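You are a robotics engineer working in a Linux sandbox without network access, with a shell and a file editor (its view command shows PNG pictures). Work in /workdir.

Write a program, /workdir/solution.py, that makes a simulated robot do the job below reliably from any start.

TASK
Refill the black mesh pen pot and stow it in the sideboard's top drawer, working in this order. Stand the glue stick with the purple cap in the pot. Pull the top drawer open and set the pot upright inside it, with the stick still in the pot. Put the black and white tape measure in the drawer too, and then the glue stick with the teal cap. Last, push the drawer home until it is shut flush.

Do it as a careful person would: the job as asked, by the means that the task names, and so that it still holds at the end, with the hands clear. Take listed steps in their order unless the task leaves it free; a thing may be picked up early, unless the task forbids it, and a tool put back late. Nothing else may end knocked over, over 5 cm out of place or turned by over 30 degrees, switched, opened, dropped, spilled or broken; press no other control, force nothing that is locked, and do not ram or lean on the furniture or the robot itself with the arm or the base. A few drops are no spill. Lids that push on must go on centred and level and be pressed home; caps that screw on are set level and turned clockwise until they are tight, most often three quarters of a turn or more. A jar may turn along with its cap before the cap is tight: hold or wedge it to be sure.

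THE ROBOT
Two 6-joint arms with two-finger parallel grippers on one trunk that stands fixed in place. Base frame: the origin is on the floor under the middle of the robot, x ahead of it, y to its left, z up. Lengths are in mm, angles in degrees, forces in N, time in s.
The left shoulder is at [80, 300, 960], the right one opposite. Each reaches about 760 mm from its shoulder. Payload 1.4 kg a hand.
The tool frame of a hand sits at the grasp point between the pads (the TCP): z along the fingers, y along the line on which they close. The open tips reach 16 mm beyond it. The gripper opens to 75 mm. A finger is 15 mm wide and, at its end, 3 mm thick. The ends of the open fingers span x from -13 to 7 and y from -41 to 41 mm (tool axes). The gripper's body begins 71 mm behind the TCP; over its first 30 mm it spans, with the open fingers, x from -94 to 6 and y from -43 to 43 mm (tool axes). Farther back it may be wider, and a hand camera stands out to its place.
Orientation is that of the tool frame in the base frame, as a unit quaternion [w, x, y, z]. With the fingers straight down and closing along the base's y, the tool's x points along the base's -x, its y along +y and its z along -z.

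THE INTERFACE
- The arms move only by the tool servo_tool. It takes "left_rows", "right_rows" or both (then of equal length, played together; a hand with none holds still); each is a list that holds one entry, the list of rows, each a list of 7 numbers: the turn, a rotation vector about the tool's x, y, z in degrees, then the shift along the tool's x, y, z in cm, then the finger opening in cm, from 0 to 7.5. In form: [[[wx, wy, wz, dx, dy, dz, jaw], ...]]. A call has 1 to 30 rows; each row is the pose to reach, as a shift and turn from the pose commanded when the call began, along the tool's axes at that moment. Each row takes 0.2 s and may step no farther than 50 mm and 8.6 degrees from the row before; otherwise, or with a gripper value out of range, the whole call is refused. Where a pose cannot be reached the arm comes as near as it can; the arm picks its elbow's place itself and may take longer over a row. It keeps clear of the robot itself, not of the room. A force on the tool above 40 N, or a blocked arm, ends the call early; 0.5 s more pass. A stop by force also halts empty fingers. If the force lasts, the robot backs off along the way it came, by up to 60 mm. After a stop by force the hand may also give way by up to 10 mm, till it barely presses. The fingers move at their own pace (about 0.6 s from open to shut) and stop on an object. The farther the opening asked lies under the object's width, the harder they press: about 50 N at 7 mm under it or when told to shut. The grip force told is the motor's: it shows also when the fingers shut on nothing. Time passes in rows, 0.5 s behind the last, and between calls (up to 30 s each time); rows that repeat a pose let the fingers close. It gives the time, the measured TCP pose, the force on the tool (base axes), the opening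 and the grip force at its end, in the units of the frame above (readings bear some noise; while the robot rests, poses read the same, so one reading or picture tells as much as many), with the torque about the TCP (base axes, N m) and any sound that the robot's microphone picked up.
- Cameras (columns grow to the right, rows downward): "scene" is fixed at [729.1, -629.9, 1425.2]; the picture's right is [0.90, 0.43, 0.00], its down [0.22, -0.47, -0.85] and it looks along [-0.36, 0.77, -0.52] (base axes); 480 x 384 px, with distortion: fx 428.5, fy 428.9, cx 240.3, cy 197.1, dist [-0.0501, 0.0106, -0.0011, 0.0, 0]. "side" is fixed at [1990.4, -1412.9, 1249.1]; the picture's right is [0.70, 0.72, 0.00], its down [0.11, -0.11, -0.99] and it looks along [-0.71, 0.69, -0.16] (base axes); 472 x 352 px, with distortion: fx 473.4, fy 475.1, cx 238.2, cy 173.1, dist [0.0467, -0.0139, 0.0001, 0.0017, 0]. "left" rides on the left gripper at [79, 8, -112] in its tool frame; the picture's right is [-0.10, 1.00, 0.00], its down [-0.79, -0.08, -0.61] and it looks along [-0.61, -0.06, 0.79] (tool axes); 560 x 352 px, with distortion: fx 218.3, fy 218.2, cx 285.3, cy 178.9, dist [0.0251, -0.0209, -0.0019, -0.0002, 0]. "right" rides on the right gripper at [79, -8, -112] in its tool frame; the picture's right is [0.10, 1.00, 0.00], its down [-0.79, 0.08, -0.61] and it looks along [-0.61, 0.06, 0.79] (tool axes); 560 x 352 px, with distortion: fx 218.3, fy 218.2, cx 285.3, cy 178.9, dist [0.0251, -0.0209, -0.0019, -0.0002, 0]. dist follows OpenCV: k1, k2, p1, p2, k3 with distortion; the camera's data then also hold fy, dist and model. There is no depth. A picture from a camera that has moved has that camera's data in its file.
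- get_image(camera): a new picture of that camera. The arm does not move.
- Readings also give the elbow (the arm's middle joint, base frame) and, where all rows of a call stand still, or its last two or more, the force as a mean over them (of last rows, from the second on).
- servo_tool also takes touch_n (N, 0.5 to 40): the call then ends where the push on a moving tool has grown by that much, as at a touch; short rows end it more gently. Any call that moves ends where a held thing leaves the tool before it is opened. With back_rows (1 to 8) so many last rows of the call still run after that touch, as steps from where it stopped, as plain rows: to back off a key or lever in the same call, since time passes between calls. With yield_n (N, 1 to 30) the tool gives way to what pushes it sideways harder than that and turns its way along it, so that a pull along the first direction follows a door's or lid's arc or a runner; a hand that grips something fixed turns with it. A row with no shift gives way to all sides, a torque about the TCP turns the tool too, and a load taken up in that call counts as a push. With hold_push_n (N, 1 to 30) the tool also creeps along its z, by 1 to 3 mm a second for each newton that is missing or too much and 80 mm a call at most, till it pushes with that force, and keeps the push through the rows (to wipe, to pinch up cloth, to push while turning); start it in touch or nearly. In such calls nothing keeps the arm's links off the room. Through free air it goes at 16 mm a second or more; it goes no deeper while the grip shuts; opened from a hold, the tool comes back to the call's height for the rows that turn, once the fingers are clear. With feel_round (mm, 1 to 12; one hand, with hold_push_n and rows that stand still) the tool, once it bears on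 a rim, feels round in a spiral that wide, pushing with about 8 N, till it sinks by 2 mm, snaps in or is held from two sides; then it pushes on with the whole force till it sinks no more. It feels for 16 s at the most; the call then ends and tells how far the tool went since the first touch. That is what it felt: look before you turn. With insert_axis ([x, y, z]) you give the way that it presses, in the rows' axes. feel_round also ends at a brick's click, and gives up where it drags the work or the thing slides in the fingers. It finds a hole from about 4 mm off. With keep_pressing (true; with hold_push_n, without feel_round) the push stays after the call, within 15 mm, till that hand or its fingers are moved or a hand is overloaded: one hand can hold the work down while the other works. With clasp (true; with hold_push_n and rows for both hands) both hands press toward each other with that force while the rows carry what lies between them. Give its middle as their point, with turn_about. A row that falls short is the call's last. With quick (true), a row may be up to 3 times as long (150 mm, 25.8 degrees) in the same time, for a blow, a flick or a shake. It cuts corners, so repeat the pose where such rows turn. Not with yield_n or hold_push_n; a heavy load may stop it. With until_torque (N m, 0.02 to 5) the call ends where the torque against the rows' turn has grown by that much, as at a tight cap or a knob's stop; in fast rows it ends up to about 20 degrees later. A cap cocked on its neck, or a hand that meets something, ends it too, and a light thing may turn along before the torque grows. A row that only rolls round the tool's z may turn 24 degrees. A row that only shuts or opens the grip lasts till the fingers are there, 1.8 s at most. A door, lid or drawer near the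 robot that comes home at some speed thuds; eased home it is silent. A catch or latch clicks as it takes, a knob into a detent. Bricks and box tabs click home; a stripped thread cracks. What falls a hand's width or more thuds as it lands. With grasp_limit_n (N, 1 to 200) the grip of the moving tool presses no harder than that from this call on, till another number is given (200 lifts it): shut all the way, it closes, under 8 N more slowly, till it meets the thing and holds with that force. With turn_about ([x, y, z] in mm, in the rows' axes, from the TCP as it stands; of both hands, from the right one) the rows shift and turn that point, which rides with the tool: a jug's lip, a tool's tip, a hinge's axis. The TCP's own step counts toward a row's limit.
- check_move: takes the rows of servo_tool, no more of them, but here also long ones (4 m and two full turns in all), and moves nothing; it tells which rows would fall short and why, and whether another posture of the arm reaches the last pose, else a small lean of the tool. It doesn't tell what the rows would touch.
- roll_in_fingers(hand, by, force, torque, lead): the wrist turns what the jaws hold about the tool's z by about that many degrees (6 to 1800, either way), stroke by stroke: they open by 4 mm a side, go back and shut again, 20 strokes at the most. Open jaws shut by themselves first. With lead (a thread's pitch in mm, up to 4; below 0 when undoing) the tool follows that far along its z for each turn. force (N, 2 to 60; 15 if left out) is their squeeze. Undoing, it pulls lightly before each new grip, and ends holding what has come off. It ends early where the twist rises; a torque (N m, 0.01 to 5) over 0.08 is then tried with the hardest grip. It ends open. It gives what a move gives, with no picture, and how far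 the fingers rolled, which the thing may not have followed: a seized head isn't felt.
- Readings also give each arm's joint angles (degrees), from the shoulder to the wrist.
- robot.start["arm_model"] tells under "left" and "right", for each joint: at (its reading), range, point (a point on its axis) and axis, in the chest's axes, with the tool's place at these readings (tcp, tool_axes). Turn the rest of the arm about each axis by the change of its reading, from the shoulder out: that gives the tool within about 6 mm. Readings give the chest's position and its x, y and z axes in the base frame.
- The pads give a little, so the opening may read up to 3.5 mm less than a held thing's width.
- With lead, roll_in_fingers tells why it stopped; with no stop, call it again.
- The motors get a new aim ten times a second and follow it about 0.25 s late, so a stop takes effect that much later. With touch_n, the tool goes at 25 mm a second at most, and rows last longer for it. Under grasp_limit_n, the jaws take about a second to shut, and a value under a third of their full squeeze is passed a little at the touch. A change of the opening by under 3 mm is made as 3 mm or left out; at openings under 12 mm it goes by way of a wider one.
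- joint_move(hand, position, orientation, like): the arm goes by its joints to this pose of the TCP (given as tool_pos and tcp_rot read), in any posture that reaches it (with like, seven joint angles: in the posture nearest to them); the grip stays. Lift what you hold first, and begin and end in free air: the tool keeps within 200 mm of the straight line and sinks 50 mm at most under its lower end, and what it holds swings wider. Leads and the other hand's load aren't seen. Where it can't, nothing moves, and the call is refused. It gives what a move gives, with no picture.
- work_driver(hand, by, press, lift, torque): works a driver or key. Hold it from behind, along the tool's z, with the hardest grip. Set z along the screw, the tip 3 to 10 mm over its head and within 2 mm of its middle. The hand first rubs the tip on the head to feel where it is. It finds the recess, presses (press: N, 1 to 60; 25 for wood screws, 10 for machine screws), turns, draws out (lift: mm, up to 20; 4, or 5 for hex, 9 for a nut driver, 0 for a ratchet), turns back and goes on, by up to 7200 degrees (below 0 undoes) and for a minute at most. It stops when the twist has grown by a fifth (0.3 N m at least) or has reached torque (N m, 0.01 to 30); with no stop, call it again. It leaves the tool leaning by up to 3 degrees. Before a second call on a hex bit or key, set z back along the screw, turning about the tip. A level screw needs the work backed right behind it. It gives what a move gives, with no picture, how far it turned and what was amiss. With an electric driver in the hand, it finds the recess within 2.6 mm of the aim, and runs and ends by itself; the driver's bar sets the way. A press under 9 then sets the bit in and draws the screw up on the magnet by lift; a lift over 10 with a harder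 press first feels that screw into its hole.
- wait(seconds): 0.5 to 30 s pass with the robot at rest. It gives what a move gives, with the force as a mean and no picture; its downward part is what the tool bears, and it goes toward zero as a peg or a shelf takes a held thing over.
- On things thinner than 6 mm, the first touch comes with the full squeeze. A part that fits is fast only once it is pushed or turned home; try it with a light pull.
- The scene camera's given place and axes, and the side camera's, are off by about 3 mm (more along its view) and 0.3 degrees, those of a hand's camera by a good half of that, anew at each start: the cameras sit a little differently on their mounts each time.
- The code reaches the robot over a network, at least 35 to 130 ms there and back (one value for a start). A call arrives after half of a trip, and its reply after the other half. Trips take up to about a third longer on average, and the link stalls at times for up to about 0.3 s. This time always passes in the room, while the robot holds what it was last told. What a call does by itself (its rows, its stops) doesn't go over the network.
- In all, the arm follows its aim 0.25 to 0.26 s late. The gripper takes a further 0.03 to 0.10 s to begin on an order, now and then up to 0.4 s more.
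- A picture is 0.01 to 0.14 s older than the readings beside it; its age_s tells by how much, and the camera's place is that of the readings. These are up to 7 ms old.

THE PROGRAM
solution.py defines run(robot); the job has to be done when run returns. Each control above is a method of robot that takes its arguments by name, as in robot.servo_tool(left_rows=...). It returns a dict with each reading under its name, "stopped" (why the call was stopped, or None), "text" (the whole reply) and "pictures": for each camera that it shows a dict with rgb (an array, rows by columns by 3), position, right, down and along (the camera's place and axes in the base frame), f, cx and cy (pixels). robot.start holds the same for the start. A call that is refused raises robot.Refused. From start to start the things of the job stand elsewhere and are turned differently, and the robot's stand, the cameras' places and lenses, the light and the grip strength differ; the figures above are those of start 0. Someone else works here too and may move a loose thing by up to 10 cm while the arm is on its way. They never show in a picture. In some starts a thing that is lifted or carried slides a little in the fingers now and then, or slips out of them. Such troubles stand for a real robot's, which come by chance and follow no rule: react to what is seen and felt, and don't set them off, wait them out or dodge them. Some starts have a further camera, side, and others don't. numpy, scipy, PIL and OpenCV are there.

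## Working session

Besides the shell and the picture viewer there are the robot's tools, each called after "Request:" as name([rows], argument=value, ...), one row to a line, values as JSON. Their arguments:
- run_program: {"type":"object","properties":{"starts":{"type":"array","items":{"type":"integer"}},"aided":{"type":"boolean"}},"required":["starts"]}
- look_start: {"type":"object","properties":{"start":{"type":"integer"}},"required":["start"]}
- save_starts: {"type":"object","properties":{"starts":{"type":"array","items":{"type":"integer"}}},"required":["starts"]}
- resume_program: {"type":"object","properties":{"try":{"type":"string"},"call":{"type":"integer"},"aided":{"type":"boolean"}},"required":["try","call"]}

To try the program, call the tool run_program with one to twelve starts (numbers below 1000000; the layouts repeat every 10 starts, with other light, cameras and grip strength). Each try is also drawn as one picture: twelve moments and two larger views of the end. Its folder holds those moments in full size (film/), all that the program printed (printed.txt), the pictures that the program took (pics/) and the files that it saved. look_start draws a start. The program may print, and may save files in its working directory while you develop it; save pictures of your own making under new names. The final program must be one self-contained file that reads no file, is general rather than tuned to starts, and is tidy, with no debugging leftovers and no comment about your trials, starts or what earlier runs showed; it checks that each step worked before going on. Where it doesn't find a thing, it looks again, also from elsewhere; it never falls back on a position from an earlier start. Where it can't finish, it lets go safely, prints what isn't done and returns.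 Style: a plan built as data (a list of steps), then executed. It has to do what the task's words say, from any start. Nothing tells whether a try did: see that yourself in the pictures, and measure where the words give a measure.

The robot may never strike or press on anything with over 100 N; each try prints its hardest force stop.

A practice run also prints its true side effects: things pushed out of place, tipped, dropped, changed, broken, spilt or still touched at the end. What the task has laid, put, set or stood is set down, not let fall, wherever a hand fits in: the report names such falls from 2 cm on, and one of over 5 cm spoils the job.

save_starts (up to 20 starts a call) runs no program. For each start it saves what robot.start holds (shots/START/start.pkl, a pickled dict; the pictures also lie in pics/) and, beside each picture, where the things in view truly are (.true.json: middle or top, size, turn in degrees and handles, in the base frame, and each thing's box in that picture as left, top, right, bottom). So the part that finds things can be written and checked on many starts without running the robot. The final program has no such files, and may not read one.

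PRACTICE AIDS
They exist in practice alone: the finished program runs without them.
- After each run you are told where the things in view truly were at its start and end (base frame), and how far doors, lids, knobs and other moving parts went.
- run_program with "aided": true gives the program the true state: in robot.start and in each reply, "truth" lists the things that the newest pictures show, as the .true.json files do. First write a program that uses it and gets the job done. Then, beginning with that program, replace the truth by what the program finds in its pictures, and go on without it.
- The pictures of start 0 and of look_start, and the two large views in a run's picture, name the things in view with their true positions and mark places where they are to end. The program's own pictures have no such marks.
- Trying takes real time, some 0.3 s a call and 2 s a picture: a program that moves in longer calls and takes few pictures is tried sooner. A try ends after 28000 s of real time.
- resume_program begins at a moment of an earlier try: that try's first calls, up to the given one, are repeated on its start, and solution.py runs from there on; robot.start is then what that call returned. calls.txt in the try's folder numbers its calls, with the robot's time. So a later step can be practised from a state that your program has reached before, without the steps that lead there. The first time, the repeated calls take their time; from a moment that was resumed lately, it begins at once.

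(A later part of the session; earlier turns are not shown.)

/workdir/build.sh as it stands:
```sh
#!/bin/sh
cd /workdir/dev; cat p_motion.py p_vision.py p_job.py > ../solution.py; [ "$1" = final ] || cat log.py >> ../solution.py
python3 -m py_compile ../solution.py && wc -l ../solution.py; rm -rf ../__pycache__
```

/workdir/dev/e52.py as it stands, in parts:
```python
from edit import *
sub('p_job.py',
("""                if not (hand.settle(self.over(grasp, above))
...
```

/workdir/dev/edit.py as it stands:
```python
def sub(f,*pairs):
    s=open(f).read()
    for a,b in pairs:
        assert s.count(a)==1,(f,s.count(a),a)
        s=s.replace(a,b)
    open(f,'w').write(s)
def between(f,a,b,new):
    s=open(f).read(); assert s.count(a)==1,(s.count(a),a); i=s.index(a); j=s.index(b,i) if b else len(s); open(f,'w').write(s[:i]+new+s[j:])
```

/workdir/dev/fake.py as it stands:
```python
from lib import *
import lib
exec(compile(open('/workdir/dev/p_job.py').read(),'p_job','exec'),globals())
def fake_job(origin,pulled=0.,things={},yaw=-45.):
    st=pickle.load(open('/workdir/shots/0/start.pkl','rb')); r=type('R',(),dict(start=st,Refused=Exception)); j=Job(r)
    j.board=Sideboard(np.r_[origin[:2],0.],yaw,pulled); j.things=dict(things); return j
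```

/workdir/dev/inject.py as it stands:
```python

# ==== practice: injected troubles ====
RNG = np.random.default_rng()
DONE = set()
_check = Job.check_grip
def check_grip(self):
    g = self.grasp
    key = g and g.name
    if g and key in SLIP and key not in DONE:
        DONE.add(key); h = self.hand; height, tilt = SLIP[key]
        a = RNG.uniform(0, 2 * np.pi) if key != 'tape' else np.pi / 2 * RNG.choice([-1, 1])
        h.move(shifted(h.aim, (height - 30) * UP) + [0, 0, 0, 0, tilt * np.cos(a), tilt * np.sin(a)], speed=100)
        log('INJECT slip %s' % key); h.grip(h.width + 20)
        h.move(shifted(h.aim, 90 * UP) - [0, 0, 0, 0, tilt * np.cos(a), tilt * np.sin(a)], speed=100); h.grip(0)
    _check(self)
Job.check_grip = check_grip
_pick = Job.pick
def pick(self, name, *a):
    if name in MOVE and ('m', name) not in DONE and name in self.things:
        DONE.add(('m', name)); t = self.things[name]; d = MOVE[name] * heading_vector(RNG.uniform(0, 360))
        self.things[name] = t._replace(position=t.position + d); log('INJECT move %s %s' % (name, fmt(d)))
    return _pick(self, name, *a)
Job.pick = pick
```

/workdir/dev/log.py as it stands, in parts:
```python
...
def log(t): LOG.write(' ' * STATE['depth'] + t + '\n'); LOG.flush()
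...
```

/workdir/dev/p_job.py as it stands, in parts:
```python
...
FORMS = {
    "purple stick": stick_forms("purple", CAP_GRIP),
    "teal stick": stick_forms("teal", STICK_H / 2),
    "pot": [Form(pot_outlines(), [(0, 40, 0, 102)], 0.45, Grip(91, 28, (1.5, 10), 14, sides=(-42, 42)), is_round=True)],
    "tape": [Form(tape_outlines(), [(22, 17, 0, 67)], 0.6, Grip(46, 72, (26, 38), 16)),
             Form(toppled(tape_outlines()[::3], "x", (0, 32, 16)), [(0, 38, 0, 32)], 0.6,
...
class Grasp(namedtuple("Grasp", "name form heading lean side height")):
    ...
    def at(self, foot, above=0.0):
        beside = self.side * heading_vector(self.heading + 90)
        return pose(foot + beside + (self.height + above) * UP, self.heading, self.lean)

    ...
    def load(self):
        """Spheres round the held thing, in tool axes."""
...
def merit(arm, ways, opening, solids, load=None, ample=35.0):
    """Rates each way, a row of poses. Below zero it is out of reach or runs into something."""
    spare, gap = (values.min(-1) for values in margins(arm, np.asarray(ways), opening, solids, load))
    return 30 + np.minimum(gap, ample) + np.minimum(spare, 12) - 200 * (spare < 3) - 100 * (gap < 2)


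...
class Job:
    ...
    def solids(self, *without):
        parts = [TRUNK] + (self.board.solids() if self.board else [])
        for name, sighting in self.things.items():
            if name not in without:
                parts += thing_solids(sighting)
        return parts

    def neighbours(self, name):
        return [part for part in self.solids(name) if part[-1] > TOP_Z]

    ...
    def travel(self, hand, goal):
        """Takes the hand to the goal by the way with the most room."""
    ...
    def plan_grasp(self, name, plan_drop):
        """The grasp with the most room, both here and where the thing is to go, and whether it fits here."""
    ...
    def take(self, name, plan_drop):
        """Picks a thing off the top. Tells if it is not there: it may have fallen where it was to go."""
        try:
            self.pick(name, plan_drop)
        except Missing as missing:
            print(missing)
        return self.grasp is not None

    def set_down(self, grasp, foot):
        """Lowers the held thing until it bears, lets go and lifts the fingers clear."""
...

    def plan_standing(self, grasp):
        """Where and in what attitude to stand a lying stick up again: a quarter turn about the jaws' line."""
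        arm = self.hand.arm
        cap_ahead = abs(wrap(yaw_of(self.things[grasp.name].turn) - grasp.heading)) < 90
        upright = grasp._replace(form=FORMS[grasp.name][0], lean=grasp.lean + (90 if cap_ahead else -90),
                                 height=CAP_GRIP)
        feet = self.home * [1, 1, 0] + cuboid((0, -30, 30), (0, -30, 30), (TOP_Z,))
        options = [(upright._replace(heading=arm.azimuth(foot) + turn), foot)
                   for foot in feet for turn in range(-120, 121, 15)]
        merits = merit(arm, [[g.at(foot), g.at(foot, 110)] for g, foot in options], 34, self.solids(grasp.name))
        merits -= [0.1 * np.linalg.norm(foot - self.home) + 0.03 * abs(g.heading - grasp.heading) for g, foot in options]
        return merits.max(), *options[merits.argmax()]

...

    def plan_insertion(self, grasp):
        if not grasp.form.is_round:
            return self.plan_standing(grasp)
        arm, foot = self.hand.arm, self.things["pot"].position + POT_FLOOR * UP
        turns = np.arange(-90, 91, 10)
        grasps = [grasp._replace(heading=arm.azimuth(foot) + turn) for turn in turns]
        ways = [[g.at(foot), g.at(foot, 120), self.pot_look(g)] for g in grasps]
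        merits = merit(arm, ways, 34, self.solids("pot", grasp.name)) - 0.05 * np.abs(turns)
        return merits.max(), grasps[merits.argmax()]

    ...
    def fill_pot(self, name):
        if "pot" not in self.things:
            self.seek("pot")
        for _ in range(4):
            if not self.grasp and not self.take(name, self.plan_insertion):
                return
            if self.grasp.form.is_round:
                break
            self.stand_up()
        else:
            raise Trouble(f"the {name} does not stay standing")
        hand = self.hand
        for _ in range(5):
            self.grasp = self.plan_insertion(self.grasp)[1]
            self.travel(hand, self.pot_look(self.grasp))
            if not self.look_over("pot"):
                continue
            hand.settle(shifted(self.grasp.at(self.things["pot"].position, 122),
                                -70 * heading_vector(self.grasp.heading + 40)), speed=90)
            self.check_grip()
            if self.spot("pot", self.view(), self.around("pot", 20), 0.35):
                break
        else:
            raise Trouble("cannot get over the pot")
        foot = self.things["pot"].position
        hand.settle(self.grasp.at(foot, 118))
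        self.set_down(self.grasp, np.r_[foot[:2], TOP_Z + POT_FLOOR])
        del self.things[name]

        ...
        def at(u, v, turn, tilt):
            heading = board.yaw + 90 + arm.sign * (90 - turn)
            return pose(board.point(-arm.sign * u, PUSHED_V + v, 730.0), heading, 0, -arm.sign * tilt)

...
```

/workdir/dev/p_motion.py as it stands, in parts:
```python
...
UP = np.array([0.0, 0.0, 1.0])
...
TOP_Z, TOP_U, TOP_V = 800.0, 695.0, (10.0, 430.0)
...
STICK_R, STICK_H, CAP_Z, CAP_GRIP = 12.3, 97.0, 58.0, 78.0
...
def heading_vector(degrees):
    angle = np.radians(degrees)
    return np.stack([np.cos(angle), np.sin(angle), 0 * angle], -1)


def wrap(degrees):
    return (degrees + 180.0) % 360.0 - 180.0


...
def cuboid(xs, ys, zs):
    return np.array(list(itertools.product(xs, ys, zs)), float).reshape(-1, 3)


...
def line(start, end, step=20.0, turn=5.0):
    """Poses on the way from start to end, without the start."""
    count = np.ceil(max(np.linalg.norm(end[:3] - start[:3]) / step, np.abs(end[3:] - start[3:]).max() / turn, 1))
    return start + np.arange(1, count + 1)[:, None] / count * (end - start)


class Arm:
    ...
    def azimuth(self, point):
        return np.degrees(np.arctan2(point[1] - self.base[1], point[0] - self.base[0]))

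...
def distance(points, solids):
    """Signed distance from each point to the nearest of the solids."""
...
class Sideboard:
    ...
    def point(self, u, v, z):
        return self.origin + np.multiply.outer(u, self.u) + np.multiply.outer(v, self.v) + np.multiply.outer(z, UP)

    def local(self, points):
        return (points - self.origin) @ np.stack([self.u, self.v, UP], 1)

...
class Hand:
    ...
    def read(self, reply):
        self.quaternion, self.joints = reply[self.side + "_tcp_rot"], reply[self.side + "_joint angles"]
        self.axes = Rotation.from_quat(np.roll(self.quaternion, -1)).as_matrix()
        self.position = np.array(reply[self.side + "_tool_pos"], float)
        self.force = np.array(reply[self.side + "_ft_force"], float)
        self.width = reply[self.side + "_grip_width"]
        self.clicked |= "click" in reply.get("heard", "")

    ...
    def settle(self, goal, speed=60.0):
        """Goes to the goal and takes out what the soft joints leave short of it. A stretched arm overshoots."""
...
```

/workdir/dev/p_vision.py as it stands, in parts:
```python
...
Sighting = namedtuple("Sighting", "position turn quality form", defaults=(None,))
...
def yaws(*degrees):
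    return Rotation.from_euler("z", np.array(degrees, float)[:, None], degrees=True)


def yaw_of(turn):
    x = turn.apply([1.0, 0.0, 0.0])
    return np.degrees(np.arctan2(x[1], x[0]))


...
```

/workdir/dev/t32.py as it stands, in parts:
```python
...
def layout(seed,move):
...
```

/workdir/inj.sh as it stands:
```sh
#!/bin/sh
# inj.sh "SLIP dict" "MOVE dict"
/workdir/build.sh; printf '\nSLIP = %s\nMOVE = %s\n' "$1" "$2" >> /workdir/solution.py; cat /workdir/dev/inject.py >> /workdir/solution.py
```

```bash
cd /workdir/dev && cat > e53.py <<'EOF'
from edit import *
between('p_job.py','    def plan_standing(self','    def plan_insertion(self','''    def plan_rest(self, grasp, turns, solids, load=None):
        """The heading, and the place near where the purple stick stood, with the most room to set it down."""
        arm, board = self.hand.arm, self.board
        places = board.local(self.home) * [1, 1, 0] + cuboid((-60, -30, 0, 30), (-60, -30, 0, 30), (TOP_Z,))
        feet = board.point(*places[places[:, 1] > 50].T)
        headings = arm.azimuth(feet.T)[:, None] + turns
        ways = np.stack([grasp._replace(heading=headings).at(feet[:, None], above) for above in (0, 110)], -2)
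        merits = (merit(arm, ways, 34, solids, load) - 0.03 * np.abs(headings - grasp.heading)
                  - 0.1 * np.linalg.norm(feet - self.home, axis=1)[:, None])
        place, turn = np.unravel_index(merits.argmax(), merits.shape)
        return merits.max(), grasp._replace(heading=headings[place, turn]), feet[place]

    def plan_standing(self, grasp):
        """A lying stick is stood up by a quarter turn about the jaws' line.

        If the wrist cannot make that turn, the stick is first laid across the arm's direction.
        """
        name = grasp.name
        cap_ahead = abs(wrap(yaw_of(self.things[name].turn) - grasp.heading)) < 90
        upright = grasp._replace(form=FORMS[name][0], lean=grasp.lean + (90 if cap_ahead else -90), height=CAP_GRIP)
        standing = self.plan_rest(upright, np.arange(-120, 121, 15), self.solids(name))
        if standing[0] > 0:
            return standing
        rating, across, foot = self.plan_rest(grasp, np.array([-90, -75, 75, 90]), self.neighbours(name), grasp.load())
        return rating - 80, across, foot

    def stand_up(self):
        _, grasp, foot = self.plan_standing(self.grasp)
        self.travel(self.hand, grasp.at(foot, 110))
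        self.hand.settle(grasp.at(foot, 40))
        self.set_down(grasp, foot)

''')
sub('p_job.py',("""        for _ in range(4):
            if not self.grasp and not self.take(name, self.plan_insertion):""","""        for _ in range(5):
            if not self.grasp and not self.take(name, self.plan_insertion):"""))
EOF
python3 e53.py && cat > t36.py <<'EOF'
from t32 import *
import time
def one(seed):
    j,org,moved=layout(seed,0); b=j.board; r=np.random.default_rng(seed); n='purple stick'; out=[]
    while True:
        yaw=r.uniform(0,360); p=j.home+r.uniform(0,90)*heading_vector(r.uniform(0,360))
        pts=p+np.outer([-70,-35,0,10],heading_vector(yaw))+12*UP
        if (b.local(pts)[:,1]>25).all() and distance(pts,j.neighbours(n)).min()>14: break
    j.things[n]=Sighting(p,yaws(yaw)[0],1,FORMS[n][1]); t=time.time()
    for k in range(3):
        g,fits=j.plan_grasp(n,j.plan_insertion); rating,h,foot=j.plan_standing(g)
        out.append('rel%.0f fits%d lean%d->%d r%.0f'%(wrap(yaw_of(j.things[n].turn)-j.hand.arm.azimuth(j.things[n].position)),fits,g.lean,h.lean,rating))
        if h.form.is_round or not fits: break
        j.things[n]=Sighting(foot,yaws(yaw_of(j.things[n].turn)+h.heading-g.heading)[0],1,h.form)
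    return '%d %s %s %.0fs'%(seed,b.local(p)[:2].round(),' | '.join(out),time.time()-t)
if __name__=='__main__': print('\n'.join(Pool(2).map(one,range(40))))
EOF
OMP_NUM_THREADS=1 python3 t36.py
```

```text
0 [-157.  302.] rel-13 fits1 lean35->35 r-46 | rel-75 fits1 lean30->30 r-44 | rel-75 fits1 lean30->30 r-44 1s
1 [-159.  249.] rel170 fits1 lean30->-60 r51 0s
2 [-270.  220.] rel129 fits1 lean15->15 r-36 | rel105 fits1 lean20->20 r-36 | rel105 fits1 lean20->20 r-36 1s
3 [-335.  160.] rel10 fits1 lean20->20 r-12 | rel75 fits1 lean-5->85 r28 1s
4 [-194.  156.] rel-77 fits1 lean25->25 r-42 | rel75 fits1 lean30->30 r-34 | rel75 fits1 lean30->30 r-34 1s
5 [-411.  102.] rel-98 fits1 lean30->-60 r75 0s
6 [-134.  217.] rel-176 fits1 lean25->-65 r39 0s
7 [-230.  224.] rel-158 fits1 lean40->-50 r58 0s
8 [-220.  191.] rel107 fits1 lean30->-60 r62 0s
9 [-183.  255.] rel-64 fits1 lean25->25 r-33 | rel-75 fits1 lean25->25 r-32 | rel-75 fits1 lean25->25 r-32 1s
10 [-169.  258.] rel-26 fits0 lean45->45 r-389 0s
11 [-326.  288.] rel-13 fits1 lean35->35 r-29 | rel-75 fits1 lean25->25 r-28 | rel-75 fits1 lean25->25 r-28 1s
12 [-163.  346.] rel73 fits0 lean45->45 r-256 0s
13 [-288.  258.] rel-79 fits1 lean-20->-20 r-235 | rel90 fits1 lean20->-70 r38 0s
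14 [-234.  173.] rel-68 fits1 lean5->5 r-41 | rel90 fits1 lean15->-75 r36 1s
15 [-251.  163.] rel-133 fits1 lean30->-60 r60 0s
16 [-128.  304.] rel-169 fits1 lean45->-45 r59 0s
17 [-266.  197.] rel-71 fits1 lean25->25 r-24 | rel-75 fits1 lean30->30 r-22 | rel-75 fits1 lean30->30 r-22 1s
18 [-162.  236.] rel127 fits1 lean45->-45 r64 0s
19 [-360.  285.] rel118 fits1 lean40->-50 r68 0s
20 [-351.  338.] rel63 fits0 lean20->20 r-29 0s
21 [-176.  249.] rel-90 fits0 lean5->5 r-240 0s
22 [-137.  280.] rel123 fits0 lean30->30 r-249 0s
23 [-139.  258.] rel36 fits1 lean40->40 r-24 | rel75 fits1 lean30->30 r-35 | rel-75 fits1 lean15->15 r-32 1s
24 [-239.  153.] rel165 fits1 lean30->-60 r69 0s
25 [-281.  251.] rel34 fits1 lean30->30 r-33 | rel75 fits1 lean30->30 r-32 | rel75 fits1 lean30->30 r-32 1s
26 [-145.  216.] rel163 fits1 lean30->-60 r44 0s
27 [-119.  280.] rel-114 fits0 lean45->-45 r33 0s
28 [-370.  147.] rel-19 fits1 lean45->45 r-11 | rel-75 fits1 lean-15->75 r68 1s
29 [-402.   89.] rel-24 fits1 lean-5->85 r66 0s
30 [-153.  307.] rel76 fits0 lean35->35 r-46 0s
31 [-364.  105.] rel-63 fits1 lean-5->-5 r-13 | rel-90 fits1 lean20->-70 r51 1s
32 [-239.  293.] rel31 fits1 lean45->45 r-171 | rel75 fits1 lean0->0 r-272 | rel90 fits0 lean15->15 r-266 0s
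33 [-273.  199.] rel133 fits1 lean35->-55 r69 0s
34 [-297.  309.] rel-20 fits1 lean45->45 r-42 | rel75 fits1 lean30->30 r-41 | rel75 fits1 lean30->30 r-41 1s
35 [-347.   76.] rel-32 fits1 lean-5->85 r75 0s
36 [-270.  225.] rel120 fits1 lean30->-60 r56 0s
37 [-270.  229.] rel-121 fits1 lean30->-60 r74 0s
38 [-106.   61.] rel-175 fits1 lean40->-50 r74 0s
39 [-221.  300.] rel156 fits1 lean45->-45 r67 0s
```

```bash
cd /workdir/dev && cat > e54.py <<'EOF'
from edit import *
between('p_job.py','    def plan_rest(self','    def stand_up(self','''    def plan_rest(self, grasp, turns, solids, load=None):
        """The heading and the place on the top, near the arm and with room all round, to set a stick down."""
        arm, board = self.hand.arm, self.board
        feet = board.point(*cuboid(board.local(self.home)[0] + np.arange(-200, 41, 40), range(70, 241, 40), (TOP_Z,)).T)
        headings = arm.azimuth(feet.T)[:, None] + turns
        ways = np.stack([grasp._replace(heading=headings).at(feet[:, None], above) for above in (0, 110)], -2)
        liking = 0.3 * np.minimum(distance(feet, self.neighbours(grasp.name)), 110)
        liking -= 0.1 * np.abs(np.linalg.norm(feet - arm.base, axis=1) - 400)
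        merits = merit(arm, ways, 34, solids, load) + liking[:, None] - 0.03 * np.abs(headings - grasp.heading)
        place, turn = np.unravel_index(merits.argmax(), merits.shape)
        return merits.max(), grasp._replace(heading=headings[place, turn]), feet[place]

    def plan_standing(self, grasp):
        """A lying stick is stood up by a quarter turn about the jaws' line.

        If the wrist cannot make that turn, the stick is first laid across the arm's direction.
        """
        name = grasp.name
        cap_ahead = abs(wrap(yaw_of(self.things[name].turn) - grasp.heading)) < 90
        upright = grasp._replace(form=FORMS[name][0], lean=grasp.lean + (90 if cap_ahead else -90), height=CAP_GRIP)
        standing = self.plan_rest(upright, np.arange(-120, 121, 15), self.solids(name))
        if standing[0] > 10:
            return standing
        rating, across, foot = self.plan_rest(grasp, np.array([-100, -85, 85, 100]), self.neighbours(name), grasp.load())
        return rating - 100, across, foot

''')
EOF
python3 e54.py; OMP_NUM_THREADS=1 python3 t36.py
```

```text
0 [-157.  302.] rel-13 fits1 lean40->40 r4 | rel-85 fits1 lean-15->75 r99 1s
1 [-159.  249.] rel170 fits1 lean25->-65 r74 0s
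2 [-270.  220.] rel129 fits1 lean20->-70 r73 0s
3 [-335.  160.] rel10 fits1 lean20->20 r-0 | rel-85 fits1 lean-10->80 r98 1s
4 [-194.  156.] rel-77 fits1 lean0->0 r3 | rel-95 fits1 lean-10->80 r99 1s
5 [-411.  102.] rel-98 fits1 lean30->-60 r100 1s
6 [-134.  217.] rel-176 fits1 lean25->-65 r65 0s
7 [-230.  224.] rel-158 fits1 lean40->-50 r104 0s
8 [-220.  191.] rel107 fits1 lean30->-60 r82 0s
9 [-183.  255.] rel-64 fits1 lean20->20 r-21 | rel85 fits1 lean15->15 r-12 | rel85 fits1 lean15->15 r-12 2s
10 [-169.  258.] rel-26 fits0 lean45->45 r-9 0s
11 [-326.  288.] rel-13 fits1 lean35->35 r-0 | rel-85 fits1 lean-10->80 r97 1s
12 [-163.  346.] rel73 fits0 lean45->45 r-159 0s
13 [-288.  258.] rel-79 fits1 lean-20->-20 r6 | rel-95 fits1 lean25->-65 r95 1s
14 [-234.  173.] rel-68 fits1 lean5->5 r-2 | rel-95 fits1 lean-10->80 r94 1s
15 [-251.  163.] rel-133 fits1 lean30->-60 r91 0s
16 [-128.  304.] rel-169 fits1 lean45->-45 r85 0s
17 [-266.  197.] rel-71 fits1 lean20->20 r0 | rel-100 fits1 lean-10->80 r100 1s
18 [-162.  236.] rel127 fits1 lean30->-60 r78 0s
19 [-360.  285.] rel118 fits1 lean40->-50 r93 0s
20 [-351.  338.] rel63 fits0 lean20->20 r4 0s
21 [-176.  249.] rel-90 fits0 lean5->5 r-6 0s
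22 [-137.  280.] rel123 fits0 lean30->-60 r81 0s
23 [-139.  258.] rel36 fits1 lean40->40 r-6 | rel85 fits1 lean-5->85 r91 1s
24 [-239.  153.] rel165 fits1 lean35->-55 r91 0s
25 [-281.  251.] rel34 fits1 lean30->30 r-7 | rel-85 fits1 lean20->-70 r76 1s
26 [-145.  216.] rel163 fits1 lean30->-60 r70 0s
27 [-119.  280.] rel-114 fits0 lean45->-45 r95 0s
28 [-370.  147.] rel-19 fits1 lean45->45 r5 | rel-85 fits1 lean-10->80 r101 1s
29 [-402.   89.] rel-24 fits1 lean-5->85 r105 0s
30 [-153.  307.] rel76 fits0 lean35->35 r-29 0s
31 [-364.  105.] rel-63 fits1 lean-10->-10 r-10 | rel-80 fits1 lean15->-75 r73 1s
32 [-239.  293.] rel31 fits1 lean45->45 r-27 | rel85 fits1 lean-15->75 r93 1s
33 [-273.  199.] rel133 fits1 lean30->-60 r91 0s
34 [-297.  309.] rel-20 fits1 lean45->45 r4 | rel-85 fits1 lean20->-70 r85 1s
35 [-347.   76.] rel-32 fits1 lean-5->85 r83 0s
36 [-270.  225.] rel120 fits1 lean40->-50 r90 1s
37 [-270.  229.] rel-121 fits1 lean30->-60 r101 0s
38 [-106.   61.] rel-175 fits1 lean40->-50 r88 0s
39 [-221.  300.] rel156 fits1 lean45->-45 r94 0s
```

```bash
cd /workdir && ./inj.sh "{'purple stick':(70,20)}" "{}"
```

```text
1466 ../solution.py
```

Request:
run_program(starts=[147,144,146,150,155,152], aided=true)

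```text
start 147: the program ran to its end; ended at 434 s after 242 calls; force stops 0; side effects: none; picture: runs/031_start147/film.png
truly, at the start (base frame, mm): glue stick middle [528.0, 493.0, 848.0], turned -143.0 degrees; pen pot middle [602.0, 397.0, 849.0], turned -37.0 degrees; top craft sideboard drawer middle [675.0, 250.0, 630.0], slid to 0.0 (shut 0.0, open 308.0); tape measure middle [274.0, 526.0, 833.0], turned -75.0 degrees; glue stick middle [411.0, 554.0, 848.0], turned 87.0 degrees; sponge middle [445.0, 403.0, 816.0]; spray bottle trigger middle [603.0, 613.0, 1025.0], turned to -0.0 degrees (shut 0.0, open 20.0); spray bottle middle [629.0, 587.0, 935.0], turned -45.0 degrees
truly, at the end (base frame, mm): glue stick middle [744.0, 189.0, 628.0], turned 35.0 degrees; pen pot middle [745.0, 186.0, 624.0], turned -129.0 degrees; top craft sideboard drawer middle [675.0, 250.0, 630.0], slid to -0.0 (shut 0.0, open 308.0); tape measure middle [675.0, 274.0, 609.0], turned 123.0 degrees; glue stick middle [616.0, 266.0, 624.0], turned 32.0 degrees; sponge middle [445.0, 403.0, 816.0]; spray bottle trigger middle [603.0, 613.0, 1025.0], turned to -0.0 degrees (shut 0.0, open 20.0); spray bottle middle [629.0, 587.0, 935.0], turned -45.0 degrees
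truly, parts that move: top craft sideboard drawer slides from 0 (shut) to 308 (open) mm: 0 at the start, 0 to 267.9 on the way, -0 at the end; spray bottle trigger turns from 0 (shut) to 20 (open) degrees: -0 at the start, -0 to -0 on the way, -0 at the end; glue gun trigger slides from 0 (shut) to 10 (open) mm: -0 at the start, -0 to -0 on the way, -0 at the end; hot glue stick slides from 0 (shut) to 29 (open) mm: 0 at the start, 0 to 0 on the way, 0 at the end; glue gun switch slides from 0 (shut) to 10 (open) mm: 0 at the start, 0 to 0 on the way, 0 at the end; left craft sideboard door turns from 0 (shut) to 108 (open) degrees: 0 at the start, 0 to 0 on the way, 0 at the end; middle craft sideboard drawer slides from 0 (shut) to 308 (open) mm: 0 at the start, 0 to 0 on the way, 0 at the end; craft scale tare button slides from 0 (shut) to 2 (open) mm: -0 at the start, -0 to -0 on the way, -0 at the end
stand the purple glue stick in the pot: the purple stick slipped out of the fingers

start 144: the program ran to its end; ended at 355 s after 198 calls; force stops 0; side effects: none; picture: runs/031_start144/film.png
truly, at the start (base frame, mm): glue stick middle [636.0, 395.0, 848.0], turned -59.0 degrees; pen pot middle [531.0, 166.0, 849.0], turned -38.0 degrees; top craft sideboard drawer middle [675.0, 180.0, 630.0], slid to 0.0 (shut 0.0, open 308.0); tape measure middle [373.0, 480.0, 833.0], turned 158.0 degrees; glue stick middle [521.0, 411.0, 848.0], turned 175.0 degrees; sponge middle [445.0, 332.0, 816.0]; spray bottle trigger middle [603.0, 542.0, 1025.0], turned to -0.0 degrees (shut 0.0, open 20.0); spray bottle middle [629.0, 516.0, 935.0], turned -45.0 degrees
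truly, at the end (base frame, mm): glue stick middle [723.0, 106.0, 628.0], turned -82.0 degrees; pen pot middle [731.0, 106.0, 624.0], turned -31.0 degrees; top craft sideboard drawer middle [675.0, 180.0, 630.0], slid to -0.0 (shut 0.0, open 308.0); tape measure middle [684.0, 205.0, 609.0], turned 113.0 degrees; glue stick middle [621.0, 197.0, 624.0], turned 137.0 degrees; sponge middle [445.0, 332.0, 816.0]; spray bottle trigger middle [603.0, 542.0, 1025.0], turned to -0.0 degrees (shut 0.0, open 20.0); spray bottle middle [629.0, 516.0, 935.0], turned -45.0 degrees
truly, parts that move: top craft sideboard drawer slides from 0 (shut) to 308 (open) mm: 0 at the start, 0 to 266.1 on the way, -0 at the end; spray bottle trigger turns from 0 (shut) to 20 (open) degrees: -0 at the start, -0 to -0 on the way, -0 at the end; glue gun trigger slides from 0 (shut) to 10 (open) mm: -0 at the start, -0 to -0 on the way, -0 at the end; hot glue stick slides from 0 (shut) to 29 (open) mm: 0 at the start, 0 to 0 on the way, 0 at the end; glue gun switch slides from 0 (shut) to 10 (open) mm: 0 at the start, 0 to 0 on the way, 0 at the end; middle craft sideboard drawer slides from 0 (shut) to 308 (open) mm: 0 at the start, 0 to 0 on the way, 0 at the end; left craft sideboard door turns from 0 (shut) to 108 (open) degrees: 0 at the start, 0 to 0 on the way, 0 at the end
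stand the purple glue stick in the pot: the purple stick slipped out of the fingers

start 146: the program ran to its end; ended at 376 s after 193 calls; force stops 1, the hardest at 40 N; side effects: glue stick on the floor; picture: runs/031_start146/film.png
truly, at the start (base frame, mm): glue stick middle [418.0, 499.0, 848.0], turned 66.0 degrees; pen pot middle [469.0, 291.0, 849.0], turned -142.0 degrees; top craft sideboard drawer middle [604.0, 250.0, 630.0], slid to 0.0 (shut 0.0, open 308.0); tape measure middle [210.0, 543.0, 833.0], turned -162.0 degrees; glue stick middle [377.0, 573.0, 848.0], turned -82.0 degrees; sponge middle [375.0, 403.0, 816.0]; spray bottle trigger middle [533.0, 613.0, 1025.0], turned to -0.0 degrees (shut 0.0, open 20.0); spray bottle middle [559.0, 587.0, 935.0], turned -45.0 degrees
truly, at the end (base frame, mm): glue stick middle [193.0, 357.0, 13.0], turned 48.0 degrees; pen pot middle [469.0, 291.0, 849.0], turned -142.0 degrees; top craft sideboard drawer middle [604.0, 250.0, 630.0], slid to 0.0 (shut 0.0, open 308.0); tape measure middle [210.0, 543.0, 833.0], turned -162.0 degrees; glue stick middle [377.0, 573.0, 848.0], turned -82.0 degrees; sponge middle [375.0, 403.0, 816.0]; spray bottle trigger middle [533.0, 613.0, 1025.0], turned to -0.0 degrees (shut 0.0, open 20.0); spray bottle middle [559.0, 587.0, 935.0], turned -45.0 degrees; plywood gift tag middle [643.0, 460.0, 801.0], turned -49.0 degrees
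truly, parts that move: top craft sideboard drawer slides from 0 (shut) to 308 (open) mm: 0 at the start, 0 to 0 on the way, 0 at the end; spray bottle trigger turns from 0 (shut) to 20 (open) degrees: -0 at the start, -0 to -0 on the way, -0 at the end; glue gun trigger slides from 0 (shut) to 10 (open) mm: -0 at the start, -0 to -0 on the way, -0 at the end; glue gun switch slides from 0 (shut) to 10 (open) mm: 0 at the start, 0 to 0 on the way, 0 at the end; hot glue stick slides from 0 (shut) to 29 (open) mm: 0 at the start, 0 to 0 on the way, 0 at the end; craft scale tare button slides from 0 (shut) to 2 (open) mm: -0 at the start, -0 to -0 on the way, -0 at the end; left craft sideboard door turns from 0 (shut) to 108 (open) degrees: 0 at the start, 0 to 0 on the way, 0 at the end
stand the purple glue stick in the pot: the purple stick slipped out of the fingers
cannot find the purple stick
stand the purple glue stick in the pot: the check failed
cannot find the purple stick
stand the purple glue stick in the pot: the check failed
cannot find the purple stick
stand the purple glue stick in the pot: the check failed
cannot find the purple stick
stand the purple glue stick in the pot: the check failed
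cannot find the purple stick
stand the purple glue stick in the pot: the check failed
Not done: stand the purple glue stick in the pot; pull the top drawer open; set the pot in the drawer; put the tape measure in the drawer; put the teal glue stick in the drawer; push the drawer shut; take the hands clear

start 150: the program ran to its end; ended at 78 s after 36 calls; force stops 0; side effects: none; picture: runs/031_start150/film.png
truly, at the start (base frame, mm): glue stick middle [565.0, 477.0, 848.0], turned -44.0 degrees; pen pot middle [601.0, 255.0, 849.0], turned 120.0 degrees; top craft sideboard drawer middle [675.0, 180.0, 630.0], slid to 0.0 (shut 0.0, open 308.0); tape measure middle [322.0, 447.0, 833.0], turned -5.0 degrees; glue stick middle [466.0, 487.0, 848.0], turned 131.0 degrees; sponge middle [445.0, 332.0, 816.0]; spray bottle middle [629.0, 516.0, 935.0], turned -45.0 degrees; hot glue stick middle [706.0, 185.0, 818.0], slid to 0.0 (shut 0.0, open 29.0); plywood gift tag middle [714.0, 389.0, 801.0], turned -49.0 degrees; spray bottle trigger middle [603.0, 542.0, 1025.0], turned to -0.0 degrees (shut 0.0, open 20.0); glue gun switch middle [729.0, 159.0, 838.0], slid to 0.0 (shut 0.0, open 10.0); cordless glue gun middle [733.0, 101.0, 818.0], turned -45.0 degrees; glue gun trigger middle [722.0, 114.0, 818.0], slid to -0.0 (shut 0.0, open 10.0); silicone glue mat middle [728.0, 106.0, 801.0], turned -135.0 degrees; plywood gift tag middle [806.0, 297.0, 801.0], turned -135.0 degrees
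truly, at the end (base frame, mm): glue stick middle [571.0, 449.0, 813.0], turned 19.0 degrees; pen pot middle [601.0, 255.0, 849.0], turned 120.0 degrees; top craft sideboard drawer middle [675.0, 180.0, 630.0], slid to 0.0 (shut 0.0, open 308.0); tape measure middle [322.0, 447.0, 833.0], turned -5.0 degrees; glue stick middle [466.0, 487.0, 848.0], turned 131.0 degrees; sponge middle [445.0, 332.0, 816.0]; spray bottle trigger middle [603.0, 542.0, 1025.0], turned to -0.0 degrees (shut 0.0, open 20.0); spray bottle middle [629.0, 516.0, 935.0], turned -45.0 degrees
truly, parts that move: top craft sideboard drawer slides from 0 (shut) to 308 (open) mm: 0 at the start, 0 to 0 on the way, 0 at the end; hot glue stick slides from 0 (shut) to 29 (open) mm: 0 at the start, 0 to 0 on the way, 0 at the end; spray bottle trigger turns from 0 (shut) to 20 (open) degrees: -0 at the start, -0 to -0 on the way, -0 at the end; glue gun switch slides from 0 (shut) to 10 (open) mm: 0 at the start, 0 to 0 on the way, 0 at the end; glue gun trigger slides from 0 (shut) to 10 (open) mm: -0 at the start, -0 to -0 on the way, -0 at the end
stand the purple glue stick in the pot: the purple stick slipped out of the fingers
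stand the purple glue stick in the pot: no way for the fingers to get at the purple stick
stand the purple glue stick in the pot: no way for the fingers to get at the purple stick
stand the purple glue stick in the pot: no way for the fingers to get at the purple stick
stand the purple glue stick in the pot: no way for the fingers to get at the purple stick
stand the purple glue stick in the pot: no way for the fingers to get at the purple stick
Not done: stand the purple glue stick in the pot; pull the top drawer open; set the pot in the drawer; put the tape measure in the drawer; put the teal glue stick in the drawer; push the drawer shut; take the hands clear

start 155: the program ran to its end; ended at 426 s after 251 calls; force stops 0; side effects: none; picture: runs/031_start155/film.png
truly, at the start (base frame, mm): glue stick middle [482.0, 421.0, 848.0], turned -102.0 degrees; pen pot middle [527.0, 244.0, 849.0], turned -132.0 degrees; top craft sideboard drawer middle [639.0, 215.0, 630.0], slid to 0.0 (shut 0.0, open 308.0); tape measure middle [396.0, 527.0, 833.0], turned 91.0 degrees; glue stick middle [525.0, 371.0, 848.0], turned 1.0 degrees; sponge middle [410.0, 368.0, 816.0]; spray bottle trigger middle [568.0, 577.0, 1025.0], turned to -0.0 degrees (shut 0.0, open 20.0); spray bottle middle [594.0, 552.0, 935.0], turned -45.0 degrees
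truly, at the end (base frame, mm): glue stick middle [693.0, 126.0, 628.0], turned 180.0 degrees; pen pot middle [691.0, 132.0, 624.0], turned -150.0 degrees; top craft sideboard drawer middle [639.0, 215.0, 630.0], slid to -0.0 (shut 0.0, open 308.0); tape measure middle [645.0, 225.0, 609.0], turned -47.0 degrees; glue stick middle [581.0, 223.0, 624.0], turned -92.0 degrees; sponge middle [410.0, 368.0, 816.0]; spray bottle trigger middle [568.0, 577.0, 1025.0], turned to -0.0 degrees (shut 0.0, open 20.0); spray bottle middle [594.0, 552.0, 935.0], turned -45.0 degrees
truly, parts that move: top craft sideboard drawer slides from 0 (shut) to 308 (open) mm: 0 at the start, 0 to 253.2 on the way, -0 at the end; spray bottle trigger turns from 0 (shut) to 20 (open) degrees: -0 at the start, -0 to -0 on the way, -0 at the end; glue gun trigger slides from 0 (shut) to 10 (open) mm: -0 at the start, -0 to -0 on the way, -0 at the end; hot glue stick slides from 0 (shut) to 29 (open) mm: 0 at the start, 0 to 0 on the way, 0 at the end; glue gun switch slides from 0 (shut) to 10 (open) mm: 0 at the start, 0 to 0 on the way, 0 at the end; left craft sideboard door turns from 0 (shut) to 108 (open) degrees: 0 at the start, 0 to 0 on the way, 0 at the end; middle craft sideboard drawer slides from 0 (shut) to 308 (open) mm: 0 at the start, 0 to 0 on the way, 0 at the end; craft scale tare button slides from 0 (shut) to 2 (open) mm: -0 at the start, -0 to -0 on the way, -0 at the end
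stand the purple glue stick in the pot: the purple stick slipped out of the fingers

start 152: the program ran to its end; ended at 80 s after 41 calls; force stops 0; side effects: none; picture: runs/031_start152/film.png
truly, at the start (base frame, mm): glue stick middle [554.0, 366.0, 848.0], turned 100.0 degrees; pen pot middle [485.0, 286.0, 849.0], turned -142.0 degrees; top craft sideboard drawer middle [604.0, 250.0, 630.0], slid to 0.0 (shut 0.0, open 308.0); tape measure middle [362.0, 511.0, 833.0], turned 62.0 degrees; glue stick middle [342.0, 582.0, 848.0], turned -118.0 degrees; sponge middle [375.0, 403.0, 816.0]; spray bottle trigger middle [533.0, 613.0, 1025.0], turned to -0.0 degrees (shut 0.0, open 20.0); spray bottle middle [559.0, 587.0, 935.0], turned -45.0 degrees; tip of the white bud sprig middle [383.0, -719.0, 726.0], turned to -0.0 degrees (shut 0.0, open 30.0)
truly, at the end (base frame, mm): glue stick middle [520.0, 359.0, 813.0], turned 105.0 degrees; pen pot middle [485.0, 286.0, 849.0], turned -142.0 degrees; top craft sideboard drawer middle [604.0, 250.0, 630.0], slid to 0.0 (shut 0.0, open 308.0); tape measure middle [362.0, 511.0, 833.0], turned 62.0 degrees; glue stick middle [342.0, 582.0, 848.0], turned -118.0 degrees; sponge middle [375.0, 403.0, 816.0]; spray bottle trigger middle [533.0, 613.0, 1025.0], turned to -0.0 degrees (shut 0.0, open 20.0); spray bottle middle [559.0, 587.0, 935.0], turned -45.0 degrees
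truly, parts that move: top craft sideboard drawer slides from 0 (shut) to 308 (open) mm: 0 at the start, 0 to 0 on the way, 0 at the end; spray bottle trigger turns from 0 (shut) to 20 (open) degrees: -0 at the start, -0 to -0 on the way, -0 at the end; tip of the white bud sprig turns from 0 (shut) to 30 (open) degrees: -0 at the start, -0 to -0 on the way, -0 at the end; glue gun trigger slides from 0 (shut) to 10 (open) mm: -0 at the start, -0 to -0 on the way, -0 at the end; glue gun switch slides from 0 (shut) to 10 (open) mm: 0 at the start, 0 to 0 on the way, 0 at the end; craft scale tare button slides from 0 (shut) to 2 (open) mm: -0 at the start, -0 to -0 on the way, -0 at the end; hot glue stick slides from 0 (shut) to 29 (open) mm: 0 at the start, 0 to 0 on the way, 0 at the end
stand the purple glue stick in the pot: the purple stick slipped out of the fingers
stand the purple glue stick in the pot: the left arm was stopped on its way
stand the purple glue stick in the pot: no way for the fingers to get at the purple stick
stand the purple glue stick in the pot: no way for the fingers to get at the purple stick
stand the purple glue stick in the pot: no way for the fingers to get at the purple stick
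stand the purple glue stick in the pot: no way for the fingers to get at the purple stick
Not done: stand the purple glue stick in the pot; pull the top drawer open; set the pot in the drawer; put the tape measure in the drawer; put the teal glue stick in the drawer; push the drawer shut; take the hands clear
```

```bash
cd /workdir && grep -a -B6 -A3 "stopped in row" runs/031_start146/log.txt | grep -a -v "   T " | cut -c1-260; echo; grep -a -v "   T " runs/031_start152/log.txt | awk 'f{print} /TROUBLE the purple stick slipped/{f=1}' | head -30 | cut -c1-220; echo;  grep -a -v "   T " runs/031_start150/log.txt | awk 'f{print} /TROUBLE the purple stick slipped/{f=1}' | head -20 | cut -c1-220
```

```text
  l #101 t180 aim [354.4 380.7 862.0 60.3 85.0 0.0] err [1.6 3.8 25.2] F [-4.0 -0.3 13.2] w23.4   H[glu [24.7 5.2 2.7]/8]
  l #102 t181 aim [354.4 380.7 858.0 60.3 85.0 0.0] err [0.8 4.4 27.6] F [-5.3 -0.2 16.0] w23.4   H[glu [23.9 5.8 2.9]/9]
  l #103 t182 aim [354.4 380.7 854.0 60.3 85.0 0.0] err [-1.1 5.3 30.4] F [-5.0 0.0 20.0] w23.4   H[glu [23.6 6.3 3.8]/9]
  l #104 t183 aim [354.4 380.7 850.0 60.3 85.0 0.0] err [-4.1 7.6 32.4] F [-5.6 -3.8 26.2] w23.4   H[glu [23.6 6.9 3.1]/9]
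  l #105 t184 aim [354.4 380.7 846.0 60.3 85.0 0.0] err [-7.2 8.9 33.4] F [-6.7 -5.3 29.6] w23.4   H[glu [21.7 6.3 3.8]/9]
  joint_move
  l #107 t185 aim [354.4 380.7 842.0 60.3 85.0 0.0] err [-10.9 11.8 48.3] F [-1.1 -1.0 7.1] w23.4  stopped in row 2 (left hand): the force on the tool passed its limit at 40 N (the readings are from after the  H[glu [26.8 5.6 3.4]/10] RESYNC
  l #108 t187 aim [344.3 392.0 893.9 71.7 89.6 -8.8] err [-0.2 0.2 1.1] F [-0.1 0.0 3.1] w23.4   H[glu [25.3 6.2 3.4]/10]
  l #109 t189 aim [344.3 392.0 893.9 71.7 89.6 -8.8] err [-0.1 0.4 2.4] F [0.0 0.7 2.5] w33.3   H[glu [24.2 10.3 -28.7]/42]
  l #110 t192 aim [344.3 392.0 958.9 71.7 89.6 -8.8] err [-1.9 1.1 -3.4] F [-0.2 1.1 -2.9] w33.3 thud, thud 

=== fill_pot (purple stick)
> pick (purple stick,.)
 > seek (purple stick)
  > travel (left,[270.0 390.0 1040.0 20.0 20.0 0.0])
   l #29 t57 aim [270.0 390.0 1040.0 20.0 20.0 0.0] err [-0.6 -0.2 -7.1] F [-0.2 -1.7 -4.9] w0.0  
  > travel (right,[270.0 -390.0 1040.0 -20.0 20.0 0.0])
  snap 8 scene
  < spot (purple stick,.,[25.8 679.0 800.0 30.0 683.3 800.0]) True S(lying [483.0 346.2 799.9] yaw-165 tilt0 q0.84) raw S([483.0 346.2 799.9] yaw-165 tilt0 q0.84) droop [1.6 -6.9 -0.5]
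 < plan_grasp (purple stick,.) ((purple stick,form,15.1,45,0,20),True) 
 > travel (left,[256.5 285.1 949.9 15.1 45.0 0.0])
  joint_move
  l #32 t60 aim [256.5 285.1 949.9 15.1 45.0 0.0] err [21.0 -0.7 11.4] F [-0.5 2.5 -1.9] w44.3  OUT OF REACH RESYNC
  !! TROUBLE the left arm was stopped on its way
=== fill_pot (purple stick)
> pick (purple stick,.)
 < plan_grasp (purple stick,.) ((purple stick,form,15.1,20,0,20),False) 
 > travel (left,[408.2 326.0 949.9 15.1 20.0 0.0])
  l #33 t63 aim [408.2 326.0 949.9 15.1 20.0 0.0] err [-2.0 -1.0 -1.3] F [-4.6 -0.7 -2.1] w44.3  
 > look_over (purple stick)
  snap 9 left
  < spot (purple stick,.,[343.0 206.2 800.0 343.0 211.2 800.0]) True S(lying [499.7 351.6 781.5] yaw-166 tilt0 q0.87) raw S([504.0 352.4 784.2] yaw-166 tilt2 q0.87) droop [1.6 -6.9 -0.5]
  < spot (tape,.,[239.8 373.6 800.0 239.8 378.6 800.0]) False S([379.8 513.6 800.1] yaw60 tilt0 q0.95) raw S([367.3 500.6 799.3] yaw61 tilt1 q0.68) droop [1.6 -6.9 -0.5]
  < spot (pot,.,[362.7 148.5 800.0 362.7 153.5 800.0]) False S([502.7 288.5 801.3] yaw-31 tilt0 q0.82) raw S([491.1 285.9 790.9] yaw-158 tilt2 q0.69) droop [1.6 -6.9 -0.5]
  < spot (teal stick,.,[219.4 443.9 800.0 219.4 448.9 800.0]) False S([359.4 583.9 799.9] yaw-53 tilt0 q0.70) raw S([339.2 528.4 787.9] yaw-169 tilt3 q0.26) droop [1.6 -6.9 -0.5]
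 < look_over  True 
 < plan_grasp (purple stick,.) ((purple stick,form,14.0,5,0,20),False) 
 !! TROUBLE no way for the fingers to get at the purple stick
=== fill_pot (purple stick)
> pick (purple stick,.)
 < plan_grasp (purple stick,.) ((purple stick,form,14.0,5,0,20),False) 

=== fill_pot (purple stick)
> pick (purple stick,.)
 > seek (purple stick)
  > travel (left,[270.0 390.0 1040.0 20.0 20.0 0.0])
   l #24 t50 aim [270.0 390.0 1040.0 20.0 20.0 0.0] err [1.5 0.9 0.2] F [3.1 0.3 2.2] w0.0  
  > travel (right,[270.0 -390.0 1040.0 -20.0 20.0 0.0])
  snap 7 scene
  < spot (purple stick,.,[57.3 558.8 800.0 61.5 563.1 800.0]) True S(lying [571.1 411.7 799.8] yaw-71 tilt0 q0.79) raw S([571.1 411.7 799.8] yaw-71 tilt0 q0.79) droop [0.1 -1.5 -0.1]
 < plan_grasp (purple stick,.) ((purple stick,form,-71.1,10,0,20),False) 
 > travel (left,[485.7 429.4 949.8 -71.1 10.0 0.0])
  l #26 t55 aim [485.7 429.4 949.8 -71.1 10.0 0.0] err [0.2 -0.0 2.8] F [2.3 1.1 0.8] w43.6  
 > look_over (purple stick)
  snap 8 left
  < spot (purple stick,.,[431.1 271.7 800.0 431.1 276.7 800.0]) True S(lying [584.7 417.0 781.9] yaw-70 tilt0 q0.77) raw S([586.1 413.4 783.0] yaw-70 tilt1 q0.77) droop [0.1 -1.5 -0.1]
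  < spot (pot,.,[484.7 130.9 800.0 484.7 135.9 800.0]) False S([624.7 270.9 800.2] yaw-70 tilt0 q0.95) raw S([604.8 250.2 796.0] yaw80 tilt1 q0.43) droop [0.1 -1.5 -0.1]
  < spot (teal stick,.,[344.8 358.8 800.0 344.8 363.8 800.0]) False S([484.8 498.8 797.3] yaw-144 tilt0 q0.81) raw S([462.7 482.8 797.1] yaw100 tilt1 q0.45) droop [0.1 -1.5 -0.1]
  < spot (tape,.,[203.7 323.3 800.0 203.7 328.3 800.0]) False S([343.7 463.3 800.1] yaw-7 tilt0 q0.94) raw S([317.2 441.9 798.6] yaw-9 tilt3 q0.65) droop [0.1 -1.5 -0.1]
 < look_over  True 
 < plan_grasp (purple stick,.) ((purple stick,form,-69.6,10,0,20),False) 
 !! TROUBLE no way for the fingers to get at the purple stick
```

```bash
cd /workdir && grep -a -B28 "stopped in row" runs/031_start146/log.txt | grep -a -v "   T " | cut -c1-200 | head -24; cat > dev/t37.py <<'EOF'
import re,glob,numpy as np,collections
R=collections.defaultdict(list)
for f in sorted(glob.glob('/workdir/runs/02[0169]_*/log.txt')+glob.glob('/workdir/runs/03*/log.txt')):
    L=open(f,errors='replace').read().split('\n')
    for i,l in enumerate(L):
        if '> set_down' not in l: continue
        rows=[]
        for m in L[i+1:]:
            k=re.match(r'\s*([lr]) #\d+ t\d+ aim \[(.*?)\] err \[(.*?)\] F \[(.*?)\] w([\d.]+)',m)
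            if not k: break
            aim,err,F=(np.array(k[j].split(),float) for j in (2,3,4))
            if rows and aim[2]>rows[-1][0]: break
            rows.append((aim[2],aim[2]+err[2],F[2]))
        a=np.array(rows); s=np.nonzero(np.abs(np.diff(a[:,0])+4)<.2)[0]
        if len(s)<3: continue
        a=a[s[0]:]; free=a[:-4,2] if len(a)>4 else a[:1,2]
        R[l.split('(')[2].split(',')[0]].append((a[-1,2]-a[0,2],a[-1,2],(free-a[0,2]).max(),free.max(),len(a)))
np.set_printoptions(precision=1,suppress=True)
for n,v in R.items(): print(n,len(v)); print(np.percentile(v,[0,10,50,90,100],axis=0).T)
EOF
python3 dev/t37.py
```

```text
  < spot (purple stick,.,[285.5 665.2 800.0 285.5 670.2 800.0],0.4,form) True S(lying [304.8 685.7 803.5] yaw-24 tilt0 q0.80) raw S([304.9 685.7 803.5] yaw-24 tilt0 q0.80) droop [-1.3 -2.1 0.6]
 < close_in  True 
 l #87 t156 aim [302.9 687.3 823.3 -22.9 -5.0 0.0] err [1.8 -1.8 -2.3] F [1.9 1.0 -0.4] w23.4  
 l #88 t158 aim [302.9 687.3 853.3 -22.9 -5.0 0.0] err [-0.3 -4.6 -10.3] F [-1.4 -1.8 -2.9] w23.4   H[glu [29.7 1.8 11.6]/90]
 l #89 t160 aim [273.7 640.7 953.3 -22.9 -5.0 0.0] err [0.3 1.4 -6.9] F [3.1 4.3 -0.1] w23.4   H[glu [33.1 3.0 10.2]/90]
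> stand_up ()
 > travel (left,[354.4 380.7 988.0 60.3 85.0 0.0])
  l #90 t166 aim [354.4 380.7 988.0 60.3 85.0 0.0] err [-0.0 0.1 -0.2] F [-2.3 1.2 0.7] w23.4   H[glu [25.6 6.8 3.3]/1]
 l #91 t169 aim [354.4 380.7 918.0 60.3 85.0 0.0] err [0.5 -0.6 0.7] F [-0.3 -0.3 1.9] w23.4   H[glu [25.5 6.1 3.3]/1]
 > set_down ((purple stick,form,60.3,85,0.0,78.0),[354.4 380.7 800.0])
  l #92 t170 aim [354.4 380.7 898.0 60.3 85.0 0.0] err [1.5 0.3 5.1] F [-1.0 -0.7 3.4] w23.4   H[glu [24.9 5.3 2.7]/1]
  l #93 t171 aim [354.4 380.7 894.0 60.3 85.0 0.0] err [1.8 0.3 7.5] F [-0.7 -0.8 4.7] w23.4   H[glu [25.1 5.6 3.8]/2]
  l #94 t172 aim [354.4 380.7 890.0 60.3 85.0 0.0] err [2.5 0.7 9.4] F [-1.3 -0.4 5.5] w23.4   H[glu [25.0 5.4 3.6]/3]
  l #95 t174 aim [354.4 380.7 886.0 60.3 85.0 0.0] err [2.6 0.9 12.0] F [-1.0 -1.5 6.2] w23.4   H[glu [24.6 5.7 3.2]/4]
  l #96 t175 aim [354.4 380.7 882.0 60.3 85.0 0.0] err [2.6 1.4 13.8] F [-1.6 -0.6 7.7] w23.4   H[glu [24.3 6.1 3.6]/4]
  l #97 t176 aim [354.4 380.7 878.0 60.3 85.0 0.0] err [2.2 2.3 15.3] F [-1.1 -0.6 9.9] w23.4   H[glu [23.8 5.5 2.8]/5]
  l #98 t177 aim [354.4 380.7 874.0 60.3 85.0 0.0] err [1.9 1.6 18.0] F [-3.5 0.6 10.3] w23.4   H[glu [24.5 5.8 3.5]/5]
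  l #99 t178 aim [354.4 380.7 870.0 60.3 85.0 0.0] err [2.0 2.4 20.1] F [-1.6 -0.3 11.0] w23.4   H[glu [24.5 6.2 3.6]/6]
  l #100 t179 aim [354.4 380.7 866.0 60.3 85.0 0.0] err [2.0 3.0 22.6] F [-3.2 -0.9 12.4] w23.4   H[glu [24.0 5.4 3.4]/7]
  l #101 t180 aim [354.4 380.7 862.0 60.3 85.0 0.0] err [1.6 3.8 25.2] F [-4.0 -0.3 13.2] w23.4   H[glu [24.7 5.2 2.7]/8]
  l #102 t181 aim [354.4 380.7 858.0 60.3 85.0 0.0] err [0.8 4.4 27.6] F [-5.3 -0.2 16.0] w23.4   H[glu [23.9 5.8 2.9]/9]
  l #103 t182 aim [354.4 380.7 854.0 60.3 85.0 0.0] err [-1.1 5.3 30.4] F [-5.0 0.0 20.0] w23.4   H[glu [23.6 6.3 3.8]/9]
  l #104 t183 aim [354.4 380.7 850.0 60.3 85.0 0.0] err [-4.1 7.6 32.4] F [-5.6 -3.8 26.2] w23.4   H[glu [23.6 6.9 3.1]/9]
  l #105 t184 aim [354.4 380.7 846.0 60.3 85.0 0.0] err [-7.2 8.9 33.4] F [-6.7 -5.3 29.6] w23.4   H[glu [21.7 6.3 3.8]/9]Traceback (most recent call last):
  File "/workdir/dev/t37.py", line 14, in <module>
    a=np.array(rows); s=np.nonzero(np.abs(np.diff(a[:,0])+4)<.2)[0]
                                                  ~^^^^^
IndexError: too many indices for array: array is 1-dimensional, but 2 were indexed
```

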